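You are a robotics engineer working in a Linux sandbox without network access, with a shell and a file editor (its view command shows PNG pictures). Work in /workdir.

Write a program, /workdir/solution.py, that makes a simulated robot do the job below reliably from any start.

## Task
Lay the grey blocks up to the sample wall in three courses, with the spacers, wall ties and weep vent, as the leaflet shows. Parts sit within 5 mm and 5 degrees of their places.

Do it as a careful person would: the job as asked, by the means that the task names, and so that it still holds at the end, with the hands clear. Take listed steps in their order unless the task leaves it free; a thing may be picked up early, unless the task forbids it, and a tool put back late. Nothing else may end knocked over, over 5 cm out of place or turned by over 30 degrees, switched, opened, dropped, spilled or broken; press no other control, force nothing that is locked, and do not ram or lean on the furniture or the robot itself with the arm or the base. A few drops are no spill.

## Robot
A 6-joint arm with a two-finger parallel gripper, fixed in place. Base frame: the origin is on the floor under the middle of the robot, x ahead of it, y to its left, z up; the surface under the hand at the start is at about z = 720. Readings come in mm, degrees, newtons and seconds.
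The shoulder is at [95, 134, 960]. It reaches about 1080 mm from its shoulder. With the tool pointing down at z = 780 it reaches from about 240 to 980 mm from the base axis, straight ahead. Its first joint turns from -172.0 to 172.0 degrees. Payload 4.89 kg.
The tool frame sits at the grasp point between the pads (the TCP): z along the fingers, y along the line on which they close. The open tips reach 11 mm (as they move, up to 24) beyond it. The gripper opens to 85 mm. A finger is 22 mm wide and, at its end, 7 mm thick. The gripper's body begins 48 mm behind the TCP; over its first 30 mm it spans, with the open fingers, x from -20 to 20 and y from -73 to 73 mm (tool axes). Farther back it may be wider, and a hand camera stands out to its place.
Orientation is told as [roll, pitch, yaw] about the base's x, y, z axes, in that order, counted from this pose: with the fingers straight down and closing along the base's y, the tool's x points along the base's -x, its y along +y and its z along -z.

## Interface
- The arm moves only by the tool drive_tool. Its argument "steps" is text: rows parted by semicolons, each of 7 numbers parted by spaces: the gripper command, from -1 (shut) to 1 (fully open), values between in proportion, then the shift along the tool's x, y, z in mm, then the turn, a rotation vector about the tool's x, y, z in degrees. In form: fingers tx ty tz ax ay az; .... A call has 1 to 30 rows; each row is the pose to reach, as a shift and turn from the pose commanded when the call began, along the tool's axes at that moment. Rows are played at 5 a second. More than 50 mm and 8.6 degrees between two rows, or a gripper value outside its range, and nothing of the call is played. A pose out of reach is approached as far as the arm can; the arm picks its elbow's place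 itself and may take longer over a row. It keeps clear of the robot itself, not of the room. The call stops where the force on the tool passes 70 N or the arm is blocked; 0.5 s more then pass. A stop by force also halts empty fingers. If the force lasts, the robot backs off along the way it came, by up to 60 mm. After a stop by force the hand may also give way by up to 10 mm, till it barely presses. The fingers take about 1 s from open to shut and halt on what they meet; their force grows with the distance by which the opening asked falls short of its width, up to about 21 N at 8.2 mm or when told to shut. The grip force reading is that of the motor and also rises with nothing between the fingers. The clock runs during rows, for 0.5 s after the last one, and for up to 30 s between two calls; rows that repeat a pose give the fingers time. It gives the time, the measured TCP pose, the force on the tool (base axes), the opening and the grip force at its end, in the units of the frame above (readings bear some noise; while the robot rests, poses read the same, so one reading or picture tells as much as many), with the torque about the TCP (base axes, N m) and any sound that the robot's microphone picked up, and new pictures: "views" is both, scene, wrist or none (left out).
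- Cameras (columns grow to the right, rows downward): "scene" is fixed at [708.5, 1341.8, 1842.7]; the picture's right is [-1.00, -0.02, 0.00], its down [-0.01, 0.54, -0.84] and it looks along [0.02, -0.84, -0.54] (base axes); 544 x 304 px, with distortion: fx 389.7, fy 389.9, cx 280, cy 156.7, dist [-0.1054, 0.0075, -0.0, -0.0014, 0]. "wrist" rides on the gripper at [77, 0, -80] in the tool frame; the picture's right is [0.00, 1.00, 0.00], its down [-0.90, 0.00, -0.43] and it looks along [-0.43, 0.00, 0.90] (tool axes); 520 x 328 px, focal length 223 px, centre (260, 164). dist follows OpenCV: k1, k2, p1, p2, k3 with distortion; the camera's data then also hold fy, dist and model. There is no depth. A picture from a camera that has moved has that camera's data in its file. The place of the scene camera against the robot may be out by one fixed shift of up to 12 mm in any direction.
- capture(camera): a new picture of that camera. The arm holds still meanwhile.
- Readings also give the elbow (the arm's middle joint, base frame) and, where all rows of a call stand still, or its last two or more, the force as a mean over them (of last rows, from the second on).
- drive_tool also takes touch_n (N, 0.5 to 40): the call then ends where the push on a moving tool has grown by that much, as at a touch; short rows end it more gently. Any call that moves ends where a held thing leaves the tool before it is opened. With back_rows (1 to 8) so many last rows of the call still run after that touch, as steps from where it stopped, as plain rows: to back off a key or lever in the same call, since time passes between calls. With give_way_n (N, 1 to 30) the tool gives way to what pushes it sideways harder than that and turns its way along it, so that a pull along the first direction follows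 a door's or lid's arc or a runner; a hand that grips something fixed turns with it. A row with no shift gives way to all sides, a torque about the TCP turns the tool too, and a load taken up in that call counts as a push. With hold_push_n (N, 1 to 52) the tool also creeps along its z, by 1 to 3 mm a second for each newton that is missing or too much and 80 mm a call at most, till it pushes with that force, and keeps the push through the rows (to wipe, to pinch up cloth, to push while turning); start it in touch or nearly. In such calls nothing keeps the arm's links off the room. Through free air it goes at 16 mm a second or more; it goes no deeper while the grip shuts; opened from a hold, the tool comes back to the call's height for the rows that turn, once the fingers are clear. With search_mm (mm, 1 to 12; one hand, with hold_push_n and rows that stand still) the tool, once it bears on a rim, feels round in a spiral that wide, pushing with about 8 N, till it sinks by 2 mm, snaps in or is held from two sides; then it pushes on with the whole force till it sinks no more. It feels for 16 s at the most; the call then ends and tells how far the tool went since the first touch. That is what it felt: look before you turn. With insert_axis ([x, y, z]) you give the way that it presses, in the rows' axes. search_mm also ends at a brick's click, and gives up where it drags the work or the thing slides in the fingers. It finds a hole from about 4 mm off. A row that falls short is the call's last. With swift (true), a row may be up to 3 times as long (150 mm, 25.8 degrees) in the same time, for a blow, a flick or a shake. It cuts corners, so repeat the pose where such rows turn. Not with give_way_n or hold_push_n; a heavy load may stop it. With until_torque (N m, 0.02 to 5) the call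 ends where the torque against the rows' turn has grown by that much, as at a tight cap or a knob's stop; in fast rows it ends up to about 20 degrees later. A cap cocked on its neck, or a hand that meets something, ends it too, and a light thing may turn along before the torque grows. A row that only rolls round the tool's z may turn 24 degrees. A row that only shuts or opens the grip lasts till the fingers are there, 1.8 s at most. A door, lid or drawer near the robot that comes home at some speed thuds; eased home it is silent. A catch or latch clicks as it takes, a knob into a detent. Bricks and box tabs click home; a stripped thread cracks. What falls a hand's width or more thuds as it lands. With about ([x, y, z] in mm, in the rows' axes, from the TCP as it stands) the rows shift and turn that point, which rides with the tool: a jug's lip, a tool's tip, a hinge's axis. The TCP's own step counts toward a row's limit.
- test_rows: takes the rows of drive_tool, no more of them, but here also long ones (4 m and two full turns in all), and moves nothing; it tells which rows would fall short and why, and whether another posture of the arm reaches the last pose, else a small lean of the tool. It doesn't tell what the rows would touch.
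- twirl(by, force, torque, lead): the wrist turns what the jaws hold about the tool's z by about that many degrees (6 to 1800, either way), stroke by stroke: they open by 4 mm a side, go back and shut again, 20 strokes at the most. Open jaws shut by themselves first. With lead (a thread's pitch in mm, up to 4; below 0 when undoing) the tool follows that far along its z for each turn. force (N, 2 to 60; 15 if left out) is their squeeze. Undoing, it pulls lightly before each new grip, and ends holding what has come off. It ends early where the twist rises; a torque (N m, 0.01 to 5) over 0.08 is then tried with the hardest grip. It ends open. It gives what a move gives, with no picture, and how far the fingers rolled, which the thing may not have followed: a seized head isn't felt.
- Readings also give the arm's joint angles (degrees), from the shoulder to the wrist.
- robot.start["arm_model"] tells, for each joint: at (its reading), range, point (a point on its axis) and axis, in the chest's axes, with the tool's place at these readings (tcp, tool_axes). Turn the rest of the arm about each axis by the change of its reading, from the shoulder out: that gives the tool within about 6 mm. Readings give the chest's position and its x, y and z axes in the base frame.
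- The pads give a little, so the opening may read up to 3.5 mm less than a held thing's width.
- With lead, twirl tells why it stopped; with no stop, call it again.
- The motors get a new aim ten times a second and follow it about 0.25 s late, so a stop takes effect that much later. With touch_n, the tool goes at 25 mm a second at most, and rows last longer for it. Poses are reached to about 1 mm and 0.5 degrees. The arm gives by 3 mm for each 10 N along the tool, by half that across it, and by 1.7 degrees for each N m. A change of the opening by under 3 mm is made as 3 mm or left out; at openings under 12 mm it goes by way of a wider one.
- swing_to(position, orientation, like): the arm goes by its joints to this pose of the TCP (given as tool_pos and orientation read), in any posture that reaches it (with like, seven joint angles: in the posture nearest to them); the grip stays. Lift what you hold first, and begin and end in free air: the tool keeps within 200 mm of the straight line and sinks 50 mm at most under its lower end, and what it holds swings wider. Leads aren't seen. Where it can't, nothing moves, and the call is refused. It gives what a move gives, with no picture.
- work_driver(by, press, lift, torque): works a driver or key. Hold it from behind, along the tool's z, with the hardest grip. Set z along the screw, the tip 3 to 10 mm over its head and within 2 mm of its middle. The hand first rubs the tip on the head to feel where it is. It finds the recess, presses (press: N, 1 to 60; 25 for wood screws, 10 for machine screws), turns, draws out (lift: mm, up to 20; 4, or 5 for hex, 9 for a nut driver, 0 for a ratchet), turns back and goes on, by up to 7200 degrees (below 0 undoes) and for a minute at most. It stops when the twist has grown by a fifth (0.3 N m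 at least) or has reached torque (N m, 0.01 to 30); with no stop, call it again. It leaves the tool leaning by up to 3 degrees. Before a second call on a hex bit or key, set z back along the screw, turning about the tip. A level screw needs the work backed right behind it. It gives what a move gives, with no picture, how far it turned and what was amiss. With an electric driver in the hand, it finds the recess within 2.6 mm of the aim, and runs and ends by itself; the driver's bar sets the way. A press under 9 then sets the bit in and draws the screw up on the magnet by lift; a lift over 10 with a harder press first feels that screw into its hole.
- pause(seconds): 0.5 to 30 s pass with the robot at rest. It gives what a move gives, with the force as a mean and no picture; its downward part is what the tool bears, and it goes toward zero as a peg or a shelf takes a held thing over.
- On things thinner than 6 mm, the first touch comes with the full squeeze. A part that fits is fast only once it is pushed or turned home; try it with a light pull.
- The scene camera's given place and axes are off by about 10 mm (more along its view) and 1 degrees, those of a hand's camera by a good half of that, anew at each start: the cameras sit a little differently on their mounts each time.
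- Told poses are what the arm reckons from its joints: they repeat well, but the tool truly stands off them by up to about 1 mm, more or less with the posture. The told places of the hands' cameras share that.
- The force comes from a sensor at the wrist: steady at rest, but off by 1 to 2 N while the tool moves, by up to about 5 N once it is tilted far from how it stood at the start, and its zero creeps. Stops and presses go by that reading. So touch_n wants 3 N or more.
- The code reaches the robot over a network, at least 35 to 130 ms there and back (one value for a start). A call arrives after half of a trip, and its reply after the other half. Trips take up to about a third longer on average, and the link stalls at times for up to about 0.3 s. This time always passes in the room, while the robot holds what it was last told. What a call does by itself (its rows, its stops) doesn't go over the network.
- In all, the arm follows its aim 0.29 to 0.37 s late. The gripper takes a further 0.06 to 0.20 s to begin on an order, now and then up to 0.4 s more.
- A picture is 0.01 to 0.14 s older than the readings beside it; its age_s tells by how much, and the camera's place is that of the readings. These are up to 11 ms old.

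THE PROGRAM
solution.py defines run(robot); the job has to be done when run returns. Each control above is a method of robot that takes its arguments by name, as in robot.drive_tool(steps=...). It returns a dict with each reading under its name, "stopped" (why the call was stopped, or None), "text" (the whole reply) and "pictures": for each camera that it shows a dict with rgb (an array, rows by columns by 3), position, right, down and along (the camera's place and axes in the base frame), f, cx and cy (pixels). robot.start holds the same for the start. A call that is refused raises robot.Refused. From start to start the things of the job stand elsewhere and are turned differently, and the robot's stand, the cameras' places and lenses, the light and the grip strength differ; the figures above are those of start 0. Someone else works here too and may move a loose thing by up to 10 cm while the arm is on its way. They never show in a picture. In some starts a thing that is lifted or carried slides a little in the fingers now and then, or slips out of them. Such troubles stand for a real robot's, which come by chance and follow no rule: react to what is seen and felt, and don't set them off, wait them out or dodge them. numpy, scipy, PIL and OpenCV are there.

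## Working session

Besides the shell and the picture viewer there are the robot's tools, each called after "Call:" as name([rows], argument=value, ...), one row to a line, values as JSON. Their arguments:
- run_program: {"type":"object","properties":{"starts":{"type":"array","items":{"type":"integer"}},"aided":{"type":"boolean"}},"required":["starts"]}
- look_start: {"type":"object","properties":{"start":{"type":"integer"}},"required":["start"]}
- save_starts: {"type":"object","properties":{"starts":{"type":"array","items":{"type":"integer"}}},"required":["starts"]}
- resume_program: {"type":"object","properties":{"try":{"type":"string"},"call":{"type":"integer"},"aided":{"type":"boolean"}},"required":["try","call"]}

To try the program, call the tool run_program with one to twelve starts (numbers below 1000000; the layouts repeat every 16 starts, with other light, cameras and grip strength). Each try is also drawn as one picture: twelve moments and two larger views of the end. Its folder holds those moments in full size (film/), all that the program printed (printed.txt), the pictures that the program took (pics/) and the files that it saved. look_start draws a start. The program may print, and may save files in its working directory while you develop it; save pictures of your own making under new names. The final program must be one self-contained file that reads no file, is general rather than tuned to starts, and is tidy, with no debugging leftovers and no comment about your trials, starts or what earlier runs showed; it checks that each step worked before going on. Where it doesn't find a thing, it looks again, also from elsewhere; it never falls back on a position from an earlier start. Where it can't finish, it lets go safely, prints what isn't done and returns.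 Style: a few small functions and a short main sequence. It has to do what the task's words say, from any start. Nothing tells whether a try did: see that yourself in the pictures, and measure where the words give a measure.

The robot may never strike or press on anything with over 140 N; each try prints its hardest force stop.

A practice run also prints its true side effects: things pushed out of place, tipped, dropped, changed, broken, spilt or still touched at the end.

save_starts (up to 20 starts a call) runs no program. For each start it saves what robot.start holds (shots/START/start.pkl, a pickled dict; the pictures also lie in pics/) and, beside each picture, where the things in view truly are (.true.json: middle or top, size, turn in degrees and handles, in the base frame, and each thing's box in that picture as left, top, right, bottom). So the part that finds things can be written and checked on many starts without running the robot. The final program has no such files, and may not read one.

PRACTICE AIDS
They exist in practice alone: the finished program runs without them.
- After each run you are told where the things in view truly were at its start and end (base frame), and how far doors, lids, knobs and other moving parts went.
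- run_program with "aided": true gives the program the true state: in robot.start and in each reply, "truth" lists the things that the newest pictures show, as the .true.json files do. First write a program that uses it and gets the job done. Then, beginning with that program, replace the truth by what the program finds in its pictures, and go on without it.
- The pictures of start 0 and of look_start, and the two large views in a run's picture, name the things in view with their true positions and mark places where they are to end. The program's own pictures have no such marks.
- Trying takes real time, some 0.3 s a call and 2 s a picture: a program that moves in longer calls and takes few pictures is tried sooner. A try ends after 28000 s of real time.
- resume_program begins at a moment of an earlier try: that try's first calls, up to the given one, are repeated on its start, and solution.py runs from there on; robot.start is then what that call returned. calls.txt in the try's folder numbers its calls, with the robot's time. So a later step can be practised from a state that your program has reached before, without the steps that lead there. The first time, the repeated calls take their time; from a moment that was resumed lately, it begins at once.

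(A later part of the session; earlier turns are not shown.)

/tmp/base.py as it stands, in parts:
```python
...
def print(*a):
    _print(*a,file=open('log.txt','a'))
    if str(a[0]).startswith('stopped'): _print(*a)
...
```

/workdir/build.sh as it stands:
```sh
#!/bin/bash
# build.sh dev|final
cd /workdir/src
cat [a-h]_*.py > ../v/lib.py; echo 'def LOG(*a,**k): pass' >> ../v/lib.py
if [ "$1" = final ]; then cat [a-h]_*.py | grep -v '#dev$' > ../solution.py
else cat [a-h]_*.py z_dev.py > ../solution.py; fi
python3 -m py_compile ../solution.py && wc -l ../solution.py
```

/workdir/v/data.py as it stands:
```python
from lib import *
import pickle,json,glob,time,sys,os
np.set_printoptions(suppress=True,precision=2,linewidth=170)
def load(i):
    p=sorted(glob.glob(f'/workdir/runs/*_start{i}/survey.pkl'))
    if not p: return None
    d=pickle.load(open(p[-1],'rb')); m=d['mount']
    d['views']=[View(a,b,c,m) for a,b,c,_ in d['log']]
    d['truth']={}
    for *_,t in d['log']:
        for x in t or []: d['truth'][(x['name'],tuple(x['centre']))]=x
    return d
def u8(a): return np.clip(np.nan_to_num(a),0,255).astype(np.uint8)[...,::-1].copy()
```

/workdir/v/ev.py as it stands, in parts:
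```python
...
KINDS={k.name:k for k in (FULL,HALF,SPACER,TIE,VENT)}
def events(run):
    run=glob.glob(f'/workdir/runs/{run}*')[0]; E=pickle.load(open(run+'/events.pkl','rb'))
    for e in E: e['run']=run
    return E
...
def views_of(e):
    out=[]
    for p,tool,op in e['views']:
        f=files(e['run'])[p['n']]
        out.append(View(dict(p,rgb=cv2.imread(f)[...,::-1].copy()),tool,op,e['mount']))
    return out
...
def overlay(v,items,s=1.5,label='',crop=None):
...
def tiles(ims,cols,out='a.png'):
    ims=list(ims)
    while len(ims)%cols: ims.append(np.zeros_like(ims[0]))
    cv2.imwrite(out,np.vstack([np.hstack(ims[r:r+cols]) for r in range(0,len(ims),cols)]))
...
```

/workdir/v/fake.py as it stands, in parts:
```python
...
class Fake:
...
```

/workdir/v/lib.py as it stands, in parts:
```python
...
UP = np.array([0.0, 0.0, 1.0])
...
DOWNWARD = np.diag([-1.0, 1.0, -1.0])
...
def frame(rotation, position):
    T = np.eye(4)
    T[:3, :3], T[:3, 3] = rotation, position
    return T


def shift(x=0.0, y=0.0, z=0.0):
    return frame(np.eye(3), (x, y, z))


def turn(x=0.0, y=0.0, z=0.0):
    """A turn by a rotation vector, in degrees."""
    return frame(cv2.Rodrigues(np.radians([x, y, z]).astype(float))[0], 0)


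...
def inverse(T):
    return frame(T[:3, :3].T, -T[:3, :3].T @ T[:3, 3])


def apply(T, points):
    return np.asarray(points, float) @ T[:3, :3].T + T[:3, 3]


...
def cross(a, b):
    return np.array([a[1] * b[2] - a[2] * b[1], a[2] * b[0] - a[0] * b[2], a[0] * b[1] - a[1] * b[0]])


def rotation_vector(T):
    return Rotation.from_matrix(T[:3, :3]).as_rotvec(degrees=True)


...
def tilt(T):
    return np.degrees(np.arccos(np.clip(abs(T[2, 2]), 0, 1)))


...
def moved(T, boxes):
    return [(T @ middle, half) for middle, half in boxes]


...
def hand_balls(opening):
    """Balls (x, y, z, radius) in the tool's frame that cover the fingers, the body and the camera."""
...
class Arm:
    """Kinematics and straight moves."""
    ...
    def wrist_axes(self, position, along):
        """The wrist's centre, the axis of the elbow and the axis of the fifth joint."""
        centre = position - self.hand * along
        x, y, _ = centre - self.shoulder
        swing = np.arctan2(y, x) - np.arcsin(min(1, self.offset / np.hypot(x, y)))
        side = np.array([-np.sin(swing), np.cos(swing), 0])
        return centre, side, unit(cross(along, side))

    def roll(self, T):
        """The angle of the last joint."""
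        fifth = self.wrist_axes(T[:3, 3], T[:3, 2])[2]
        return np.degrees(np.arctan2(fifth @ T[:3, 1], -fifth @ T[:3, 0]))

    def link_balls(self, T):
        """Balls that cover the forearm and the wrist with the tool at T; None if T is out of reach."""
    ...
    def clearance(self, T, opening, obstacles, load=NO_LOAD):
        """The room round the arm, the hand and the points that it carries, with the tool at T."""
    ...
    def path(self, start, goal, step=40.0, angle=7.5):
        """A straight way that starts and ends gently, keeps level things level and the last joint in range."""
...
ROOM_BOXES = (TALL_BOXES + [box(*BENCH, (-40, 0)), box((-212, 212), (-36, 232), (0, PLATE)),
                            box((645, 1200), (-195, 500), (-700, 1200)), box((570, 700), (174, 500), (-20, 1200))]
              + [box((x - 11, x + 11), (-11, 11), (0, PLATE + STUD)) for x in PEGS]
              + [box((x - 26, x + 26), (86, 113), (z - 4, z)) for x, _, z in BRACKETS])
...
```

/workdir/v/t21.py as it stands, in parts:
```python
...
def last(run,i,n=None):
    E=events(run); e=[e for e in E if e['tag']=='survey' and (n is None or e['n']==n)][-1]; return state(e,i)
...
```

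Call:
run_program(starts=[73,77], aided=true)

```text
start 73: the program ran to its end; ended at 961 s after 419 calls; force stops 0; side effects: none; picture: runs/029_start73/film.png
truly, at the start (base frame, mm): slim block middle [751.0, 145.0, 748.0], turned -130.0 degrees; slim block middle [138.0, -457.0, 748.0], turned -134.0 degrees; joint spacer middle [639.0, -93.0, 739.0], turned -59.0 degrees; joint spacer middle [533.0, -94.0, 739.0], turned 130.0 degrees; joint spacer middle [690.0, -29.0, 739.0], turned 33.0 degrees; joint spacer middle [383.0, -250.0, 739.0], turned 115.0 degrees; slim half block middle [274.0, -477.0, 748.0], turned -113.0 degrees; slim block middle [843.0, -5.0, 748.0], turned 48.0 degrees; slim half block middle [157.0, -567.0, 748.0], turned 43.0 degrees; joint spacer middle [406.0, -133.0, 739.0], turned 7.0 degrees; joint spacer middle [257.0, -366.0, 739.0], turned 34.0 degrees; joint spacer middle [318.0, -309.0, 739.0], turned -108.0 degrees; joint spacer middle [350.0, -396.0, 739.0], turned 78.0 degrees; slim block middle [1025.0, -47.0, 748.0], turned -53.0 degrees; slim block middle [895.0, -172.0, 748.0], turned -116.0 degrees; wall tie middle [444.0, -661.0, 731.0], turned 17.0 degrees
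truly, at the end (base frame, mm): slim block middle [751.0, 145.0, 748.0], turned -130.0 degrees; slim block middle [473.0, -341.0, 756.0], turned -135.0 degrees; joint spacer middle [509.0, -305.0, 790.0], turned -104.0 degrees; joint spacer middle [533.0, -94.0, 739.0], turned 130.0 degrees; joint spacer middle [437.0, -377.0, 790.0], turned -12.0 degrees; joint spacer middle [383.0, -250.0, 739.0], turned 115.0 degrees; slim half block middle [274.0, -477.0, 748.0], turned -113.0 degrees; slim block middle [618.0, -196.0, 756.0], turned 45.0 degrees; slim half block middle [157.0, -567.0, 748.0], turned 43.0 degrees; joint spacer middle [406.0, -133.0, 739.0], turned 7.0 degrees; joint spacer middle [580.0, -233.0, 790.0], turned 81.0 degrees; joint spacer middle [318.0, -309.0, 739.0], turned -108.0 degrees; joint spacer middle [652.0, -161.0, 790.0], turned 124.0 degrees; slim block middle [1025.0, -47.0, 748.0], turned -53.0 degrees; slim block middle [895.0, -172.0, 748.0], turned -116.0 degrees; wall tie middle [757.0, -52.0, 738.0], turned -26.0 degrees
stopped: the tie could not be laid; not laid: tie, block, half block, half block, spacer, spacer, spacer, spacer, tie, block, block

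start 77: the program ran to its end; ended at 1303 s after 564 calls; force stops 0; side effects: none; picture: runs/029_start77/film.png
truly, at the start (base frame, mm): slim block middle [690.0, 31.0, 748.0], turned -140.0 degrees; slim block middle [193.0, -513.0, 748.0], turned -134.0 degrees; joint spacer middle [582.0, -80.0, 739.0], turned -132.0 degrees; joint spacer middle [514.0, -283.0, 739.0], turned -45.0 degrees; joint spacer middle [827.0, -255.0, 739.0], turned 117.0 degrees; joint spacer middle [600.0, -213.0, 739.0], turned 63.0 degrees; slim half block middle [285.0, -558.0, 748.0], turned -141.0 degrees; slim block middle [805.0, -36.0, 748.0], turned -139.0 degrees; slim half block middle [216.0, -657.0, 748.0], turned -127.0 degrees; joint spacer middle [413.0, -340.0, 739.0], turned 92.0 degrees; joint spacer middle [456.0, -580.0, 739.0], turned 100.0 degrees; joint spacer middle [441.0, -250.0, 739.0], turned -31.0 degrees; joint spacer middle [378.0, -493.0, 739.0], turned 17.0 degrees; slim block middle [887.0, -83.0, 748.0], turned -137.0 degrees; slim block middle [987.0, -284.0, 748.0], turned 86.0 degrees; wall tie middle [363.0, -660.0, 740.0], turned -135.0 degrees
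truly, at the end (base frame, mm): slim block middle [617.0, -266.0, 756.0], turned -135.0 degrees; slim block middle [472.0, -411.0, 756.0], turned -135.0 degrees; joint spacer middle [437.0, -446.0, 790.0], turned -178.0 degrees; joint spacer middle [827.0, -255.0, 739.0], turned 117.0 degrees; joint spacer middle [298.0, -345.0, 739.0], turned 17.0 degrees; slim half block middle [652.0, -232.0, 823.0], turned -135.0 degrees; slim block middle [545.0, -340.0, 823.0], turned -135.0 degrees; slim half block middle [438.0, -446.0, 823.0], turned -135.0 degrees; joint spacer middle [510.0, -375.0, 790.0], turned 91.0 degrees; joint spacer middle [456.0, -580.0, 739.0], turned 100.0 degrees; joint spacer middle [530.0, -155.0, 739.0], turned 62.0 degrees; slim block middle [887.0, -83.0, 748.0], turned -137.0 degrees; slim block middle [956.0, -243.0, 748.0], turned 87.0 degrees; wall tie middle [502.0, -440.0, 773.0], turned -135.0 degrees; wall tie middle [645.0, -298.0, 773.0], turned -135.0 degrees; wall tie middle [475.0, -762.0, 723.0], turned 110.0 degrees
```

```bash
cd /workdir && python3 v/lg.py 029 | sed 's/ ERR.*//' | grep -v "dropped on purpose" | cut -c1-150
```

```text
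== 029_start73 drawing back
   [38] survey B(-397,2
   [38 t62] plan set aside spacer [-191.  -57.    0.] cost 4.1 open 76 tilt 0 to [   0. -110.    0.]
   INJECT none block
   [93 t192] examine [0.59, 0.59] vent q0.61 at 290.1 99.8 3.9 | -0.0 -0.2 90.1 d -0.2 -0.3 -0.4 0.0 -0.2 0.1
   INJECT tip vent [-340.   30.   26.]
   [138 t301] examine [0.24, 0.52] vent q0.52 at -362.4 21.0 1.5 | 86.6 -0.3 110.5 d -0.8 2.6 -3.1 46.6 0.3 0.4
   [138] survey B(-316,
   [144 t329] examine [0.52, 0.52] vent q0.54 at -362.4 21.2 2.5 | 88.8 0.6 110.4 d 0.2 1.0 0.1 2.2 -0.1 -0.8
   [144 t329] plan set aside vent [-362.   21.    2.] cost 34.1 open 85 tilt 41 to [-240. -170.   62.]
   [165 t375] examine [0.67, 0.67] vent q0.69 at -240.2 -169.5 62.9 | 180.0 -0.1 89.8 d 0.5 -0.2 -0.4 -0.0 0.1 0.2
   [177 t402] down stoppe[ 0.6 -0.2 -6.4]
   [256 t541] examine [0.66, 0.66] tie q0.68 at 424.4 151.5 35.3 | 0.2 -0.1 90.1 d -0.0 0.3 0.2 0.2 -0.2 0.1
   266 held tie q0.37 at -273.4 -86.2 96.3 | 79.2 -0.9 109.7 d 0.8 0.7 -1.7 4.0 -0.5 0.3
   INJECT tip tie [-260. -130.   25.]
   [295] survey B(-316,
   [301 t655] examine [0.64, 0.64] tie q0.66 at 494.3 151.5 35.5 | 0.0 -0.0 90.1 d -0.3 0.6 0.7 -0.1 -0.2 0.3
   [325 t723] examine [0.58, 0.57, 0.26] tie q0.60 at 325.1 162.3 37.1 | 0.5 -12.1 -117.4 d 0.3 0.3 -0.9 -0.2 0.3 0.2
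   [325 t723] plan lay tie [325. 162.  37.] cost 12.6 open 63 tilt 20 to [102.  95.  68.]
   335 held tie q0.46 at 99.1 93.6 115.7 | -0.3 1.4 90.7 d -1.2 2.0 -4.1 -0.5 1.3 0.6
   [338 t759] down stoppe[  0.8  -4.7 -15.2]
   looking again: the tie has slipped
   342 held tie q0.12 at 112.2 85.3 169.0 | 9.9 -51.3 69.4 d -9.0 -11.5 41.7 0.1 -52.2 -14.6
   345 held tie q0.02 at -257.4 10.3 99.7 | -0.0 -13.6 0.7 d -0.2 0.7 -2.5 0.1 1.7 0.6
   [348 t806] down stoppe[  4.   -3.5 -12.2]
   [371] survey B(-316,
   [377 t879] examine [0.57, 0.57, 0.35, 0.3] tie q0.59 at -224.4 -70.1 3.5 | -179.0 -0.0 113.2 d 0.1 -0.6 2.3 0.0 -1.0 -0.3
   [377 t879] plan set aside tie [-224.  -70.    3.] cost 44.3 open 21 tilt 46 to [-285. -165.   18.]
   looking again: the arm fell short
   looking again: the arm fell short
   looking again: the arm fell short
   looking again: the arm fell short
   looking again: the arm fell short
   stopped: the tie could not be laid; not laid: tie, block, half block, half block, spacer, spacer, spacer, spacer, tie, block,
   drawing back: the arm fell short
   drawing back: the arm fell short
   drawing back: the arm fell short
   min q {'spacer': 0.3, 'block': 0.44, 'vent': 0.42, 'tie': 0.02}
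== 029_start77 [564 t1302] 
   [38] survey B(-399,-
   [38 t62] plan set aside spacer [-128.  -49.    0.] cost 8.3 open 76 tilt 0 to [ 180. -170.    0.]
   [53 t120] plan set aside spacer [226.  -9.   0.] cost 8.1 open 76 tilt 0 to [-120. -140.    0.]
   INJECT none block
   [68 t154] plan slide block [-352.  274.    0.] cost 11.4 open 84 tilt 8 to [-360.  220.    0.]
   [119 t261] examine [0.52, 0.52, 0.37] vent q0.54 at 289.6 100.2 4.3 | 0.1 -0.1 89.5 d -0.4 0.6 -0.3 0.3 -0.0 -0.4
   INJECT tip vent [-300. -130.   26.]
   [164 t375] examine [0.2, 0.52] vent q0.52 at -321.9 -136.7 3.1 | 89.3 1.1 110.1 d 1.2 2.7 -1.1 49.3 0.5 -1.0
   [164] survey B(-423,
   [170 t404] examine [0.51, 0.51] vent q0.53 at -321.9 -137.0 3.1 | 89.5 0.2 110.1 d -0.3 -0.0 -0.1 0.3 0.1 0.8
   [170 t404] plan set aside vent [-322. -137.    3.] cost 32.9 open 85 tilt 40 to [ 300. -140.    0.]
   179 held vent q0.4 at 299.7 -139.0 76.2 | 0.2 0.0 90.1 d -0.2 -0.2 -0.0 0.2 0.1 -0.0
   [191 t452] examine [0.14, 0.56] vent q0.56 at 241.5 -139.9 2.3 | 88.8 0.5 89.9 d 0.1 58.5 2.3 88.8 0.3 -0.5
   [191 t452] plan set aside vent [ 241. -140.    2.] cost 33.0 open 85 tilt 39 to [-330. -170.    0.]
   [213 t504] examine [0.64, 0.64] vent q0.66 at -330.2 -170.5 -0.4 | -1.2 0.2 -180.0 d 0.2 0.5 -0.4 -1.2 0.2 0.0
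   [225 t530] down stoppe[ 0.1  0.1 -5.8]
   227 held vent q0.39 at -0.9 5.7 14.0 | 0.4 -0.1 89.9 d 0.0 -0.1 0.2 0.0 -0.2 -0.4
   [305 t666] examine [0.62, 0.62] tie q0.64 at 354.7 151.9 35.5 | 0.4 0.3 90.0 d -0.2 0.2 0.3 0.3 0.0 0.0
   INJECT tip tie [-260. -130.   25.]
   [344] survey B(-423,
   [350 t782] examine [0.61, 0.6] tie q0.63 at 424.7 151.8 35.9 | 0.2 -0.1 89.9 d -0.5 0.1 0.7 0.2 -0.3 -0.0
   [374 t833] examine [0.58, 0.58] tie q0.60 at -307.9 -110.6 31.1 | -0.2 -14.9 126.4 d -0.0 0.9 -1.4 0.3 0.7 0.7
   INJECT none half block
   looking again: stopped in row 5: the held thing left the tool; the commanded pose is now the measured one
   [461 t1021] examine [0.0, 0.39] half block q0.00 at 384.8 -81.4 1.2 | 0.4 -0.6 7.3 d -0.1 -0.7 0.8 0.5 -0.2 -0.2
   [467 t1038] examine [0.39, 0.39] half block q0.41 at 426.4 -70.8 28.1 | 91.6 0.1 8.1 d 0.1 -0.1 -0.4 1.2 0.2 -0.9
   [467] survey B(-423,
   [473 t1070] examine [0.37, 0.38] half block q0.39 at 427.1 -70.8 27.3 | 91.3 -0.3 7.7 d 0.7 -0.8 0.1 -0.3 -0.4 0.5
   [473 t1070] plan set aside half block [427. -71.  27.] cost 11.6 open 83 tilt 1 to [  16. -140.   14.]
   475 confirm half block q0.32 at 428.0 -70.8 27.3 | 91.3 -0.3 7.5 d 0.9 -0.0 0.1 -0.0 -0.2 0.0
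   478 confirm half block q0.26 at 426.6 -71.0 27.3 | 91.3 -0.3 7.6 d -1.4 0.0 -0.0 0.0 0.1 -0.0
   looking again: the half block is not where it was
   [506 t1155] examine [0.01, 0.38] half block q0.01 at 384.3 -80.1 1.5 | 0.1 1.5 7.0 d -0.4 0.7 1.1 0.2 1.9 -0.6
   [512 t1172] examine [0.37, 0.37] half block q0.39 at 426.5 -70.5 27.9 | 91.7 0.0 7.9 d -0.6 -0.2 -0.8 0.6 0.8 -0.4
   [512] survey B(-423,
   [518 t1203] examine [0.39, 0.4] half block q0.41 at 426.7 -70.4 27.9 | 92.7 0.1 7.8 d 0.2 0.1 -0.1 1.0 -0.1 -0.1
   [518 t1203] plan set aside half block [427. -70.  28.] cost 11.7 open 83 tilt 3 to [  16. -140.   14.]
   523 confirm half block q0.37 at 426.1 -70.9 27.9 | 92.7 0.1 7.2 d -0.2 -0.0 -0.1 0.0 -0.5 0.0
   looking again: stopped in row 7: the held thing left the tool; the commanded pose is now the measured one
   [547] survey B(-423,
   min q {'spacer': 0.29, 'block': 0.47, 'vent': 0.39, 'tie': 0.36, 'half block': 0.26}
```

```bash
cd /workdir && grep -n "" runs/029_start73/log.txt | sed -n '/\[325 /,$p' | cut -c1-190 | head -30; sed -n '332,400p' runs/029_start73/calls.txt | cut -c1-260 | awk 'NR<=12 || (NR>=46 && NR<=60)'; ls runs/029_start73/film
```

```text
101:[325 t723] examine [0.58, 0.57, 0.26] tie q0.60 at 325.1 162.3 37.1 | 0.5 -12.1 -117.4 d 0.3 0.3 -0.9 -0.2 0.3 0.2 ERR [-1.5  0.1  0.2] yaw 0.7 tilt 13
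102:[325 t723] plan lay tie [325. 162.  37.] cost 12.6 open 63 tilt 20 to [102.  95.  68.]
103:[327 t737] confirm tie q0.64 at 325.1 162.3 37.1 | 0.5 -12.1 -117.1 d -0.0 -0.0 0.0 0.1 0.0 0.3 ERR [-1.8  0.2  0.2] yaw 0.9 tilt 13
104:[330 t741] confirm tie q0.57 at 325.1 162.3 37.1 | 0.5 -12.1 -117.5 d 0.0 -0.0 -0.0 -0.1 -0.0 -0.4 ERR [-1.5  0.   0.2] yaw 0.5 tilt 13
105:[331 t743] shut 36.4 of 37
106:[335 t754] held tie q0.46 at 99.1 93.6 115.7 | -0.3 1.4 90.7 d -1.2 2.0 -4.1 -0.5 1.3 0.6 ERR [-3.4 -2.1 -3. ] yaw 0.7 tilt 7
107:[338 t759] down stopped in row 2: the held thing left the tool; the commande [  0.8  -4.7 -15.2]
108:looking again: the tie has slipped
109:[342 t763] held tie q0.12 at 112.2 85.3 169.0 | 9.9 -51.3 69.4 d -9.0 -11.5 41.7 0.1 -52.2 -14.6 ERR [-13.1  19.1  -8.9] yaw -2.5 tilt 72
110:[345 t793] held tie q0.02 at -257.4 10.3 99.7 | -0.0 -13.6 0.7 d -0.2 0.7 -2.5 0.1 1.7 0.6 ERR [ -2.4  15.  -17.4] yaw -37.2 tilt 75
111:[348 t806] down stopped in row 2: the force on the tool changed by as much a [  4.   -3.5 -12.2]
112:[371 t838] survey block(-316,180), block(-439,-146), block(-497,183), half block(485,-63), half block(339,-44), spacer(189,-132), spacer(2,-194), spacer(101,-127), spacer(-114,-132), tie
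113:[377 t879] examine [0.57, 0.57, 0.35, 0.3] tie q0.59 at -224.4 -70.1 3.5 | -179.0 -0.0 113.2 d 0.1 -0.6 2.3 0.0 -1.0 -0.3 ERR [-88.4  12.8  -0.1] yaw 28.2 tilt 0
114:[377 t879] plan set aside tie [-224.  -70.    3.] cost 44.3 open 21 tilt 46 to [-285. -165.   18.]
115:[380 t907] confirm tie q0.55 at -224.6 -70.0 3.5 | -179.0 -0.0 113.3 d 0.2 -0.1 0.0 0.0 -0.0 -0.1 ERR [-88.5  13.   -0.1] yaw 28.3 tilt 0
116:[383 t911] confirm tie q0.35 at -223.1 -71.6 3.5 | -179.0 -0.0 113.4 d -2.1 0.7 -0.0 0.0 -0.0 -0.1 ERR [-86.9  11.4  -0.1] yaw 28.5 tilt 0
117:[384 t913] shut 4.4 of 5
118:[387 t921] held tie q0.35 at -282.2 -164.7 90.8 | 88.8 -0.4 178.3 d -2.7 2.5 0.5 -1.5 -1.6 0.3 ERR [-114.5  -49.6   71.4] yaw 3.3 tilt 0
119:[390 t927] down stopped in row 3: the force on the tool changed by as much a [-1.1  1.7 -1. ]
120:looking again: the arm fell short
121:looking again: the arm fell short
122:looking again: the arm fell short
123:looking again: the arm fell short
124:looking again: the arm fell short
125:looking again: the arm fell short
126:looking again: the arm fell short
127:looking again: the arm fell short
128:looking again: the arm fell short
129:looking again: the arm fell short
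130:stopped: the tie could not be laid; not laid: tie, block, half block, half block, spacer, spacer, spacer, spacer, tie, block, block
332 745.6 s drive_tool
333 752.8 s drive_tool
334 754.1 s drive_tool
335 754.2 s capture
336 756.0 s drive_tool
337 757.3 s drive_tool
338 759.2 s drive_tool
339 760.4 s drive_tool
340 761.5 s drive_tool
341 763.0 s drive_tool
342 763.1 s capture
343 788.9 s drive_tool
377 879.2 s capture
378 905.4 s drive_tool
379 906.8 s drive_tool
380 906.9 s capture
381 908.4 s drive_tool
382 911.4 s drive_tool
383 911.4 s capture
384 913.4 s drive_tool
385 915.7 s drive_tool
386 921.0 s drive_tool
387 921.1 s capture
388 923.1 s drive_tool
389 924.4 s drive_tool
390 927.0 s drive_tool
391 928.1 s drive_tool
00_0s.png
01_28s.png
02_62s.png
03_114s.png
04_155s.png
05_192s.png
06_254s.png
07_359s.png
08_451s.png
09_563s.png
10_759s.png
11_961s.png
```

```bash
cd /workdir/v && sed -n '390,419p' ../runs/029_start73/calls.txt | tr '\n' ';'; python3 - <<'EOF'
from ev import *
E=events('029_start73'); ims=[]
for n in (330,335,342):
    e=[e for e in E if e['n']==n and e['part']][0]; k=KINDS[e['part'][0]]
    for v in views_of(e): ims.append(overlay(v,[(k.edges,e['T'],(255,0,255))],1.2,f"{n} {e['grade']:.2f}"))
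    print(n,inverse(v.tool)@e['T'],(inverse(e['wall'])@v.tool)[:3,2])
f=cv2.imread('../runs/029_start73/film/11_961s.png'); ims.append(cv2.resize(f,ims[0].shape[1::-1]))
tiles(ims,2)
EOF
```

```text
390 927.0 s drive_tool;391 928.1 s drive_tool;392 929.4 s drive_tool;393 931.0 s drive_tool;394 932.5 s drive_tool;395 933.8 s drive_tool;396 935.6 s drive_tool;397 936.5 s drive_tool;398 937.8 s drive_tool;399 938.7 s drive_tool;400 940.3 s drive_tool;401 941.2 s drive_tool;402 942.7 s drive_tool;403 943.6 s drive_tool;404 945.0 s drive_tool;405 945.9 s drive_tool;406 947.2 s drive_tool;407 948.2 s drive_tool;408 949.3 s drive_tool;409 950.2 s drive_tool;410 951.4 s drive_tool;411 952.3 s drive_tool;412 953.5 s drive_tool;413 954.4 s drive_tool;414 955.5 s drive_tool;415 956.5 s drive_tool;416 957.6 s drive_tool;417 958.5 s drive_tool;418 959.7 s drive_tool;419 960.7 s drive_tool;330 [[ 1.    0.   -0.   44.07]
 [ 0.   -0.96 -0.26  0.44]
 [-0.    0.26 -0.96 11.96]
 [ 0.    0.    0.    1.  ]] [ 0.15 -0.3  -0.94]
335 [[ 1.   -0.01  0.02 42.89]
 [-0.   -0.96 -0.27 -0.86]
 [ 0.02  0.27 -0.96 16.79]
 [ 0.    0.    0.    1.  ]] [-0.26 -0.   -0.97]
342 [[  0.6    0.21  -0.77  34.9 ]
 [  0.    -0.96  -0.26  -0.84]
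 [ -0.8    0.16  -0.58 -26.67]
 [  0.     0.     0.     1.  ]] [-0.27  0.02 -0.96]
```

View /workdir/v/a.png

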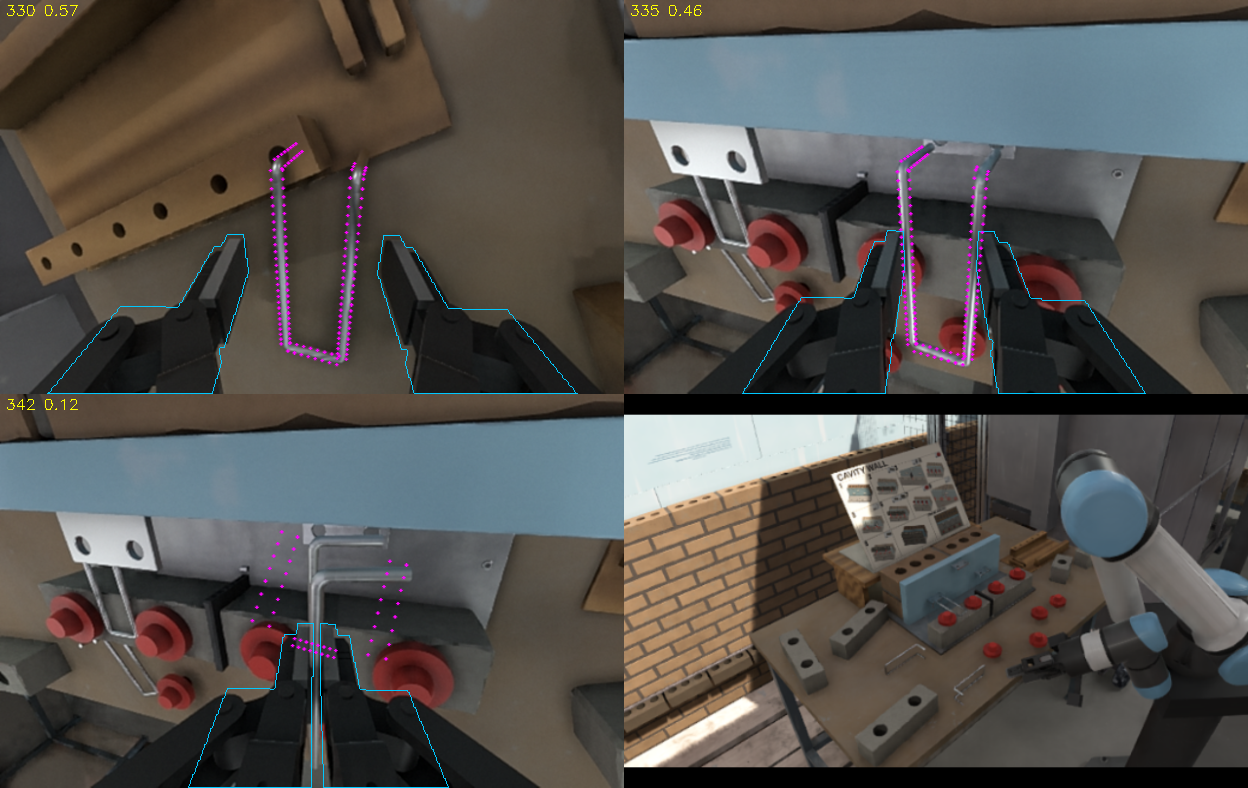

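```bash
cd /workdir && cat src/dev_probe.py; cat v/body.py | head -30; python3 - <<'EOF'
import pickle
s=pickle.load(open('shots/9/start.pkl','rb')); print({k:v for k,v in s.items() if k not in('pictures','text')})
EOF
```

```text
def run(robot):
    np.set_printoptions(suppress=True,precision=1,linewidth=170)
    site=Site(robot); find_wall(site); arm=site.arm; w=site.wall; D=frame(DOWNWARD,0); X=-190
    travel(site,w@shift(X,0,260)@turn(z=90)@D)
    for opening in (0,):
        arm.set_fingers(opening)
        for phi in (180,0,20,45,70):
            R=turn(z=270-phi)@D
            if abs(arm.roll(w@shift(X,20,100)@R))>165: R=turn(z=270+phi)@D
            Y=33 if phi==180 else -15; d=-np.array([0,-1,0])@R[:3,:3]; out=[]
            site.go(w@shift(X,Y,200)@R)
            for depth in ((50,55,83,86) if phi==180 else (52,58,64,70,78,90,110) if phi==0 else (70,90,110)):
                h=147-depth
                if h-tip_reach(opening)<12: continue
                arm.move(w@shift(X,Y,h)@R,touch_n=12)
                s=arm.move(w@shift(X,105,h)@R,touch_n=3.5); p=apply(inverse(w),arm.tool[:3,3]); r=arm.reply
                F=np.array(r['ft_force'])@w[:3,:3]; M=np.array(r['torque'])@w[:3,:3]
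                out.append(f'{depth}:{113-p[1]:.1f}(F{F[1]:.0f} z{-M[0]*1000/F[1] if abs(F[1])>1 else 0:.0f})')
                arm.move(w@shift(X,Y,h)@R,touch_n=12)
            print(opening,phi,d.round(2),' '.join(out))
            site.go(w@shift(X,Y,200)@R)
def body(site):
    import re
    arm=site.arm; r=site.robot; here=arm.tool
    def row(T):
        S=inverse(here)@T; return ' '.join(f'{v:.2f}' for v in (0.9,*S[:3,3],*rotation_vector(S)))
    for yaw in (0,90,170,-90):
        _print('yaw',yaw)
        for y in (-300,-400,-520,-640,-760):
            out=[]
            for x in (-100,-40,20,80,140,200):
                R=(turn(z=yaw)@here)[:3,:3]
                t=r.test_rows(steps='; '.join(map(row,[shift(z=200)@here,frame(R,(x,y,1030)),frame(R,(x,y,730))])))['text']
                m=re.search(r'row (\d): (.*?); short by ([\d.]+)',t)
                out.append(f"{m[1]}:{m[2][-6:]}:{730+float(m[3]):.0f}" if m else 'ok')
            _print(y,out)
{'stopped': None, 'time_s': 0.0, 'tool_pos': [500.5, -306.2, 1116.5], 'orientation': [-0.1, 0.0, 0.0], 'ft_force': [0.0, 0.0, 0.0], 'torque': [0.0, 0.0, 0.0], 'opening': 85.0, 'grip_force': 0.0, 'joint angles': [-49.3, 3.8, 0.0, 90.0, 93.8, 90.0, -49.3], 'elbow': [84.1, -17.0, 1384.1], 'chest position': [0.1, 0.0, 960.2], 'chest axes': [[1.0, 0.0004, 0.0], [-0.0004, 1.0, 0.0], [0.0, 0.0, 1.0]], 'arm_model': {'at': [-49.3, 3.8, 0.0, 89.96, 93.82, 90.01, -49.25], 'range': [[-170.0, 170.0], [-95.0, 112.0], [0.0, 0.0], [2.0, 164.0], [-66.0, 273.0], [-170.0, 170.0], [-175.0, 175.0]], 'point': [[60.0, 0.0, 0.0], [164.6, 90.0, 0.0], [164.6, 90.0, 0.0], [83.7, -16.8, 424.1], [338.7, -313.4, 398.3], [435.0, -230.6, 398.3], [500.3, -306.5, 298.4]], 'axis': [[0.0, 0.0, 1.0], [0.7582, 0.6521, 0.0], [0.0, 0.0, 0.0], [0.7582, 0.6521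, 0.0], [-0.7582, -0.6521, 0.0], [-0.6521, 0.7582, -0.001], [0.0005, -0.0009, -1.0]], 'slides': [False, False, False, False, False, False, False], 'tcp': [500.4, -306.6, 156.4], 'tool_axes': [[-1.0, 0.0009, -0.0005], [0.0009, 1.0, -0.0009], [0.0005, -0.0009, -1.0]]}}
```

```bash
cd /workdir && cat > v/body.py <<'EOF'
def body(site):
    import re
    arm=site.arm; r=site.robot; here=arm.tool; g=np.random.default_rng(0); out=[]
    def row(T):
        S=inverse(here)@T; return ' '.join(f'{v:.2f}' for v in (0.9,*S[:3,3],*rotation_vector(S)))
    ob=moved(site.wall,ROOM_BOXES)
    while len(out)<900:
        T=site.wall@shift(g.uniform(-500,540),g.uniform(-260,100),g.uniform(10,220))@turn(z=g.uniform(0,360))@turn(y=g.uniform(10,72))@turn(z=g.uniform(0,360))@frame(DOWNWARD,0)
        if arm.clearance(T,60,ob)<2: continue
        centre=arm.wrist_axes(T[:3,3],T[:3,2])[0]
        if np.hypot(*(centre-arm.shoulder)[:2])>480: continue
        way=arm.path(here,shift(z=120)@T,400,60)[:-1]+[T]
        try: t=r.test_rows(steps='; '.join(map(row,way)))['text']
        except r.Refused as e: t='REFUSED '+str(e)
        out.append((T,len(way),t))
    _pk.dump(dict(out=out,here=here,shoulder=arm.shoulder,reply={k:v for k,v in arm.reply.items() if k!='pictures'}),open('probe.pkl','wb'))
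EOF
python3 v/mkresume.py 029_start73 38 v/body.py
```

```text
1593 ../solution.py
38 plan set aside spacer [-191.  -57.    0.] cost 4.1 open 76 tilt 0 to [   0. -110.    0.] 19 0
```

Call:
resume_program(try="029_start73", call=38)

```text
start 73: the program ran to its end; ended at 142 s after 902 calls; force stops 0; side effects: none; picture: runs/030_start73/film.png
truly, at the start (base frame, mm): slim block middle [751.0, 145.0, 748.0], turned -130.0 degrees; slim block middle [138.0, -457.0, 748.0], turned -134.0 degrees; joint spacer middle [639.0, -93.0, 739.0], turned -59.0 degrees; joint spacer middle [533.0, -94.0, 739.0], turned 130.0 degrees; joint spacer middle [690.0, -29.0, 739.0], turned 33.0 degrees; joint spacer middle [383.0, -250.0, 739.0], turned 115.0 degrees; slim half block middle [274.0, -477.0, 748.0], turned -113.0 degrees; slim block middle [843.0, -5.0, 748.0], turned 48.0 degrees; slim half block middle [157.0, -567.0, 748.0], turned 43.0 degrees; joint spacer middle [406.0, -133.0, 739.0], turned 7.0 degrees; joint spacer middle [257.0, -366.0, 739.0], turned 34.0 degrees; joint spacer middle [318.0, -309.0, 739.0], turned -108.0 degrees; joint spacer middle [350.0, -396.0, 739.0], turned 78.0 degrees; slim block middle [1025.0, -47.0, 748.0], turned -53.0 degrees; slim block middle [895.0, -172.0, 748.0], turned -116.0 degrees; wall tie middle [444.0, -661.0, 731.0], turned 17.0 degrees
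truly, at the end (base frame, mm): slim block middle [751.0, 145.0, 748.0], turned -130.0 degrees; slim block middle [138.0, -457.0, 748.0], turned -134.0 degrees; joint spacer middle [639.0, -93.0, 739.0], turned -59.0 degrees; joint spacer middle [533.0, -94.0, 739.0], turned 130.0 degrees; joint spacer middle [690.0, -29.0, 739.0], turned 33.0 degrees; joint spacer middle [383.0, -250.0, 739.0], turned 115.0 degrees; slim half block middle [274.0, -477.0, 748.0], turned -113.0 degrees; slim block middle [843.0, -5.0, 748.0], turned 48.0 degrees; slim half block middle [157.0, -567.0, 748.0], turned 43.0 degrees; joint spacer middle [406.0, -133.0, 739.0], turned 7.0 degrees; joint spacer middle [257.0, -366.0, 739.0], turned 34.0 degrees; joint spacer middle [318.0, -309.0, 739.0], turned -108.0 degrees; joint spacer middle [350.0, -396.0, 739.0], turned 78.0 degrees; slim block middle [1025.0, -47.0, 748.0], turned -53.0 degrees; slim block middle [895.0, -172.0, 748.0], turned -116.0 degrees; wall tie middle [444.0, -661.0, 731.0], turned 17.0 degrees
```

```bash
cd /workdir/v && cat > t40.py <<'EOF'
from fake import *
import re,collections
D=pickle.load(open('../runs/030_start73/probe.pkl','rb')); arm=Arm(Fake(9)); C=collections.Counter(); rows=[]
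for T,n,t in D['out']:
    m=re.findall(r'row (\d+): (.*?); short by ([\d.]+)',t); last=[x for x in m if int(x[0])==n]
    key=last[0][1] if last else ('ok' if not m else 'ok(last)'); C[key[:70]]+=1
    L=arm.link_balls(T); centre,side,fifth=arm.wrist_axes(T[:3,3],T[:3,2]); fourth=centre-arm.wrist*fifth
    rows.append((key,T,L,centre,fourth,side,float(last[0][2]) if last else 0))
print(C); print([t for _,_,t in D['out'] if 'short by' in t][0][:600])
pickle.dump(rows,open('probe_rows.pkl','wb'))
for key in C:
    R=[r for r in rows if r[0][:70]==key]
    f=np.array([(np.hypot(*r[3][:2]),np.hypot(*r[4][:2]),np.hypot(*r[2][17,:2]),r[3][2],np.linalg.norm(r[2][16,:3]-arm.shoulder),(r[2][16,:3]-arm.shoulder)@cross(r[5],UP),r[6]) for r in R])
    print(key,len(R)); print(np.percentile(f,[0,5,50,95,100],axis=0).round())
EOF
python3 t40.py
```

```text
Counter({'ok': 742, 'ok(last)': 145, "the arm would meet the robot's body": 13})
would fall short: row 3, 4, 5 (row 3: the arm would meet the robot's body; short by 60.0 mm and 42.0 degrees; another posture of the arm reaches the last pose)Traceback (most recent call last):
  File "/workdir/v/t40.py", line 13, in <module>
    f=np.array([(np.hypot(*r[3][:2]),np.hypot(*r[4][:2]),np.hypot(*r[2][17,:2]),r[3][2],np.linalg.norm(r[2][16,:3]-arm.shoulder),(r[2][16,:3]-arm.shoulder)@cross(r[5],UP),r[6]) for r in R])
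                                                                   ~~~~^^^^^^^
TypeError: 'NoneType' object is not subscriptable
```

```bash
cd /workdir/v && cat > t40.py <<'EOF'
from fake import *
import re,collections
D=pickle.load(open('../runs/030_start73/probe.pkl','rb')); arm=Arm(Fake(9)); C=collections.Counter(); rows=[]
for T,n,t in D['out']:
    m=re.search(r'fall short: row ([\d, ]+) \(row (\d+): (.*?); short by ([\d.]+)',t); bad=list(map(int,m[1].replace(',',' ').split())) if m else []
    key='ok' if n not in bad else ('only last: ' if len(bad)==1 else 'from last2: ' if min(bad)==n-1 else 'path: ')+m[3][-30:]
    L=arm.link_balls(T); centre,side,fifth=arm.wrist_axes(T[:3,3],T[:3,2]); fourth=centre-arm.wrist*fifth
    if L is None: continue
    C[key]+=1; rows.append((key,T,L,centre,fourth,side,float(m[4]) if m else 0))
pickle.dump(rows,open('probe_rows.pkl','wb'))
for key in C:
    R=[r for r in rows if r[0]==key]
    f=np.array([(np.hypot(*r[3][:2]),np.hypot(*r[4][:2]),np.hypot(*r[2][16,:2]),r[3][2],np.linalg.norm(r[2][16,:3]-arm.shoulder),(r[2][16,:3]-arm.shoulder)@cross(r[5],UP),tilt(r[1]),arm.roll(r[1]),np.degrees(np.arctan2(*cross(r[5],UP)[1::-1])),r[6]) for r in R])
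    print(key,len(R)); print(np.percentile(f,[0,10,50,90,100],axis=0).round())
EOF
python3 t40.py
```

```text
ok 741
[[ 300.  233.  143.  820.  231.  117.   10. -168. -102.    0.]
 [ 396.  320.  265.  941.  257.  239.   14.  -91.  -92.    0.]
 [ 461.  381.  339. 1024.  319.  307.   37.   24.  -60.    0.]
 [ 512.  433.  401. 1126.  379.  361.   64.  141.  -14.    0.]
 [ 539.  486.  466. 1176.  436.  406.   72.  170.   14.    0.]]
path: rm would meet the robot's body 4
[[ 329.  287.  251.  859.  246.  191.   60.   29.  -99.   28.]
 [ 334.  292.  252.  869.  253.  194.   61.   59.  -98.   35.]
 [ 349.  309.  255.  925.  271.  230.   64.  131.  -65.   56.]
 [ 367.  323.  265. 1028.  275.  265.   70.  146.  -14.   64.]
 [ 374.  326.  269. 1058.  276.  269.   72.  151.   -6.   65.]]
from last2: its end (1 is at the shoulder) 53
[[ 381.  296.  242.  905.  235.  195.   10. -167. -100.    1.]
 [ 417.  335.  285.  972.  283.  254.   14. -160.  -78.    2.]
 [ 478.  403.  360. 1045.  341.  324.   31. -130.  -53.    6.]
 [ 525.  437.  405. 1123.  387.  359.   56.  -91.  -13.   16.]
 [ 535.  479.  453. 1167.  429.  397.   67.  -78.    1.   23.]]
path: its end (1 is at the shoulder) 78
[[ 360.  279.  214.  864.  231.  179.   10. -170.  -65.    4.]
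 [ 412.  329.  289.  926.  246.  235.   14. -168.  -54.    9.]
 [ 484.  404.  368. 1024.  339.  318.   40. -150.  -31.   18.]
 [ 527.  438.  414. 1122.  374.  358.   63. -115.   -4.   36.]
 [ 533.  456.  434. 1160.  416.  378.   71.  -80.   11.   55.]]
only last: rm would meet the robot's body 13
[[339. 297. 234. 877. 230. 214.  54. -77. -92.  11.]
 [346. 307. 248. 882. 247. 217.  57. -63. -85.  15.]
 [379. 325. 269. 903. 283. 244.  66.  71. -72.  35.]
 [401. 344. 293. 924. 318. 277.  70. 118. -59.  52.]
 [403. 360. 313. 942. 321. 278.  72. 154. -58.  74.]]
from last2: rm would meet the robot's body 10
[[ 380.  311.  250.  894.  244.  244.   33. -167.  -95.    3.]
 [ 407.  327.  273.  904.  252.  248.   55. -128.  -83.    4.]
 [ 475.  391.  354.  992.  323.  315.   63.  -15.  -38.   12.]
 [ 525.  430.  413. 1027.  358.  354.   70.   76.    5.   54.]
 [ 529.  446.  423. 1062.  364.  363.   70.  109.   14.   59.]]
```

```bash
cd /workdir/v && cat > t41.py <<'EOF'
from fake import *
rows=pickle.load(open('probe_rows.pkl','rb')); arm=Arm(Fake(9)); H=hand_balls(80); out=[]
for key,T,L,centre,fourth,side,short in rows:
    if 'its end' in key or key.startswith('path'): continue
    B=np.vstack([L[17:],np.c_[apply(T,H[:,:3]),H[:,3]]]); ahead=cross(side,UP)
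    col=np.hypot(B[:,0],B[:,1])-B[:,3]; k=col.argmin()
    def seg(a,b):
        t=np.clip((B[:,:3]-a)@(b-a)/((b-a)@(b-a)),0,1); d=np.linalg.norm(B[:,:3]-a-t[:,None]*(b-a),axis=1)-B[:,3]; return d.min()
    up=seg(arm.shoulder+138*side,L[0,:3]+138*side); sh=seg(arm.shoulder,arm.shoulder+138*side)
    Hh=B[-12:]; t=np.clip((Hh[:,:3]-L[0,:3])@(L[16,:3]-L[0,:3])/392**2,0,1); fo=(np.linalg.norm(Hh[:,:3]-L[0,:3]-t[:,None]*(L[16,:3]-L[0,:3]),axis=1)-Hh[:,3]).min()
    out.append((key!='ok',col.min(),B[k,2],up,sh,fo,short,tilt(T),arm.roll(T),T[:3,2]@ahead,T[:3,2]@side))
out=np.array(out); print(out[out[:,0]>0][:,1:].round(1)); ok=out[out[:,0]==0]; print(np.percentile(ok[:,1:],[0,1,3,10,50],axis=0).round())
EOF
python3 t41.py
```

```text
[[ 255.7  801.8  155.7  253.3   88.5   35.    65.5  102.     0.8   -0.4]
 [ 235.8  852.6  139.3  229.    83.3   11.    63.6   76.3    0.9    0.2]
 [ 349.6  901.9  235.4  278.4   71.6   10.    69.3  108.8    0.    -0.9]
 [ 290.   983.1  199.3  232.    78.     5.    60.9   48.5    0.    -0.9]
 [ 211.   829.   128.8  215.3   75.3   35.    70.5  114.8    0.8    0.5]
 [ 217.7  957.4  150.5  165.9   78.     4.    62.8 -100.7    0.2   -0.9]
 [ 174.   844.6  123.   190.3   55.9   25.    63.6  -24.5    0.6   -0.7]
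 [ 187.6  810.8  122.2  207.    89.    54.    67.9   85.6    0.9   -0.2]
 [ 205.4  925.5  132.1  150.1   47.8   21.    53.6  -68.5   -0.1   -0.8]
 [ 190.8  826.5  176.   199.5   71.7   44.    67.8  -76.6    0.2    0.9]
 [ 368.9  968.2  231.6  288.2   72.9   59.    70.5   72.1   -0.2   -0.9]
 [ 191.3  794.4  128.9  215.1   51.    74.    69.5   71.3    0.5   -0.8]
 [ 322.1 1043.2  207.8  252.    71.6   54.    69.7   52.5   -0.1   -0.9]
 [ 276.6 1020.   206.2  247.4   81.6    3.    57.2 -123.1   -0.1   -0.8]
 [ 229.8  798.7  160.3  258.3   73.5   25.    65.8  153.8    0.8    0.5]
 [ 231.9  817.   188.1  254.8   70.2   14.    64.8    6.4    0.5    0.8]
 [ 209.9  830.3  186.8  215.1    1.6   37.    71.8  -39.7    0.2   -0.9]
 [ 218.2  819.3  153.8  240.5   68.3   39.    66.5   62.5    0.6    0.7]
 [ 268.1  871.2  215.2  243.8   72.4   17.    68.7 -117.7    0.1   -0.9]
 [ 200.1  836.   130.1  201.7   75.9   31.    55.3  119.3    0.7    0.4]
 [ 347.5  958.2  229.1  265.7   79.8   20.    61.3   50.3    0.2   -0.9]
 [ 301.3  842.5  189.7  230.8   61.7   13.    63.5  -79.4   -0.3   -0.8]
 [ 190.9 1007.5  158.7  175.3  119.5    4.    33.1 -167.3    0.5   -0. ]]
[[  79.  739.   95.  142.    9.    0.   10. -168.   -1.   -1.]
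 [ 153.  805.  134.  158.   27.    0.   10. -145.   -1.   -1.]
 [ 177.  832.  141.  165.   51.    0.   11. -130.   -1.   -1.]
 [ 207.  885.  155.  181.   81.    0.   14.  -91.   -0.   -1.]
 [ 282. 1012.  205.  242.  111.    0.   37.   24.    0.    0.]]
```

```bash
cd /workdir/v && cat > t42.py <<'EOF'
from fake import *
rows=pickle.load(open('probe_rows.pkl','rb')); arm=Arm(Fake(9)); out=[]
for key,T,L,centre,fourth,side,short in rows:
    if 'its end' in key: continue
    out.append((key!='ok',np.hypot(*centre[:2]),centre[2],L[16,2],np.hypot(*L[16,:2]),T[:3,2]@side,tilt(T),short))
out=np.array(out); o=out[abs(out[:,5])<0.75]; print(len(o)); print(o[o[:,0]>0][:,1:].round(1))
k=o[(o[:,0]==0)&(o[:,3]<1010)&(o[:,4]<300)]; print(k[np.argsort(k[:,3])][:30,1:].round(1))
print(out[(out[:,5]>0.75)][:,0].mean(),out[(out[:,5]<-0.75)][:,0].mean())
EOF
python3 t42.py
```

```text
664
[[ 351.4  957.7  868.9  254.4   -0.    62.6   60. ]
 [ 399.7  890.9  801.8  313.1   -0.4   65.5   35. ]
 [ 383.3  941.8  852.6  293.7    0.2   63.6   11. ]
 [ 357.5  921.6  829.   269.9    0.5   70.5   35. ]
 [ 344.7  925.   844.6  233.7   -0.7   63.6   25. ]
 [ 339.   903.2  810.8  247.1   -0.2   67.9   54. ]
 [ 328.8  892.7  804.4  250.6   -0.5   65.8   65. ]
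 [ 382.4  886.8  798.7  288.6    0.5   65.8   25. ]
 [ 377.3  903.8  819.3  277.     0.7   66.5   39. ]
 [ 367.   913.6  836.   258.5    0.4   55.3   31. ]
 [ 373.5 1058.3  976.   269.2   -0.5   60.4   28. ]
 [ 380.2 1061.9 1007.5  250.4   -0.    33.1    4. ]]
[[ 342.5  924.8  831.4  261.7    0.    68.9    0. ]
 [ 345.   941.3  847.8  263.2   -0.2   69.6    0. ]
 [ 401.   937.4  864.1  291.7    0.5   54.     0. ]
 [ 400.6  935.9  865.9  291.6    0.3   47.     0. ]
 [ 364.   952.5  867.8  282.1   -0.2   59.     0. ]
 [ 386.8  965.9  875.5  299.3   -0.3   65.7    0. ]
 [ 390.3  943.9  877.2  270.9    0.2   42.9    0. ]
 [ 366.1  963.   885.1  255.1    0.    51.2    0. ]
 [ 366.3  968.9  886.8  264.5    0.6   61.8    0. ]
 [ 361.7  977.9  890.   264.5    0.1   61.6    0. ]
 [ 375.2  978.   890.2  281.    -0.2   62.1    0. ]
 [ 398.5  963.7  890.4  286.4   -0.2   48.7    0. ]
 [ 409.4  945.5  892.4  282.6   -0.5   42.9    0. ]
 [ 377.8  971.7  900.3  265.1   -0.4   49.6    0. ]
 [ 339.9  991.5  900.4  245.2   -0.5   69.7    0. ]
 [ 404.9  978.6  907.7  293.2    0.5   51.6    0. ]
 [ 357.5 1010.5  918.5  271.9    0.2   67.5    0. ]
 [ 381.6 1017.   927.6  290.     0.6   68.8    0. ]
 [ 406.7  995.8  928.   290.4    0.3   45.6    0. ]
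 [ 396.3  969.5  928.9  261.2    0.6   45.6    0. ]
 [ 387.2  982.7  929.9  257.6   -0.7   55.     0. ]
 [ 388.1 1003.9  932.9  273.9    0.7   61.9    0. ]
 [ 410.5  997.1  934.8  289.9   -0.2   39.8    0. ]
 [ 364.5 1010.5  936.1  249.4    0.1   48.4    0. ]
 [ 386.8 1005.4  940.6  265.8   -0.4   46.1    0. ]
 [ 394.8  978.3  946.2  256.3   -0.4   27.5    0. ]
 [ 390.1 1022.7  947.   284.3    0.5   54.6    0. ]
 [ 383.8 1001.7  948.1  253.9    0.3   36.     0. ]
 [ 391.3 1014.2  948.4  290.3   -0.4   45.4    0. ]
 [ 419.4 1003.8  960.   289.3    0.6   46.1    0. ]]
0.06976744186046512 0.19672131147540983
```

```bash
cd /workdir/v && grep -n "" ../runs/029_start77/log.txt | sed -n '/\[523 /,$p' | cut -c1-170 | head -12; sed -n '522,528p' ../runs/029_start77/calls.txt; python3 - <<'EOF'
from ev import *
E=events('029_start77'); ims=[]
for n in (473,475,478,523):
    e=[e for e in E if e['n']==n and e['part']][0]; k=KINDS[e['part'][0]]
    for v in views_of(e): ims.append(overlay(v,[(k.hull,e['T'],(255,0,255))],1,f"{n} {e['grade']:.2f}"))
tiles(ims,3)
EOF
```

```text
163:[523 t1216] confirm half block q0.37 at 426.1 -70.9 27.9 | 92.7 0.1 7.2 d -0.2 -0.0 -0.1 0.0 -0.5 0.0 ERR [-1.4  0.2 -1.2] yaw -0.8 tilt 90
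164:[524 t1219] shut 57.2 of 57
165:looking again: stopped in row 7: the held thing left the tool; the commanded pose is now the measured one
166:[547 t1254] survey block(-423,61), block(-359,223), half block(369,-165), spacer(178,-171), spacer(-120,-140), spacer(233,107), spacer(-259,140), tie(392,229,t14)
167:[547 t1254] plan lay half block [ 369. -165.    0.] cost 0.3 open 82 tilt 0 to [152.   0.  75.]
168:[549 t1281] confirm half block q0.45 at 369.1 -164.5 0.0 | 0.0 0.0 25.6 d 0.0 0.3 0.0 0.0 0.0 -0.3 ERR [ 0.2 -0.   0.8] yaw -0.4 tilt 180
169:[552 t1285] confirm half block q0.53 at 369.4 -164.5 0.0 | 0.0 0.0 25.5 d 0.3 -0.2 0.0 0.0 0.0 -0.1 ERR [ 0.6 -0.1  0.8] yaw -0.5 tilt 180
170:[553 t1288] shut 55.9 of 56
171:[556 t1293] held half block q0.57 at 153.1 1.8 108.2 | 0.2 -0.6 -0.2 d 0.9 -0.0 -1.1 -0.2 -0.5 0.1 ERR [ 1.  -0.1 -1. ] yaw -0.2 tilt 180
172:[559 t1298] down stopped in row 3: the force on the tool changed by as much a [0.8 0.3 0.3]
173:[561 t1299] held half block q0.55 at 151.5 0.1 74.6 | -0.1 -0.1 0.2 d -0.3 -0.2 0.3 -0.0 0.2 -0.2 ERR [ 1.1 -0.2 -0.6] yaw 0.2 tilt 180
174:[564 t1302] confirm half block q0.52 at 150.8 -0.4 74.3 | 0.0 0.0 -0.8 d -1.6 -0.4 -0.4 0.0 0.0 -0.8 ERR [ 0.4 -0.7  0.1] yaw -0.7 tilt 180
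522 1216.3 s drive_tool
523 1216.5 s capture
524 1218.9 s drive_tool
525 1221.0 s drive_tool
526 1223.2 s drive_tool
527 1224.3 s drive_tool
528 1228.5 s drive_tool
```

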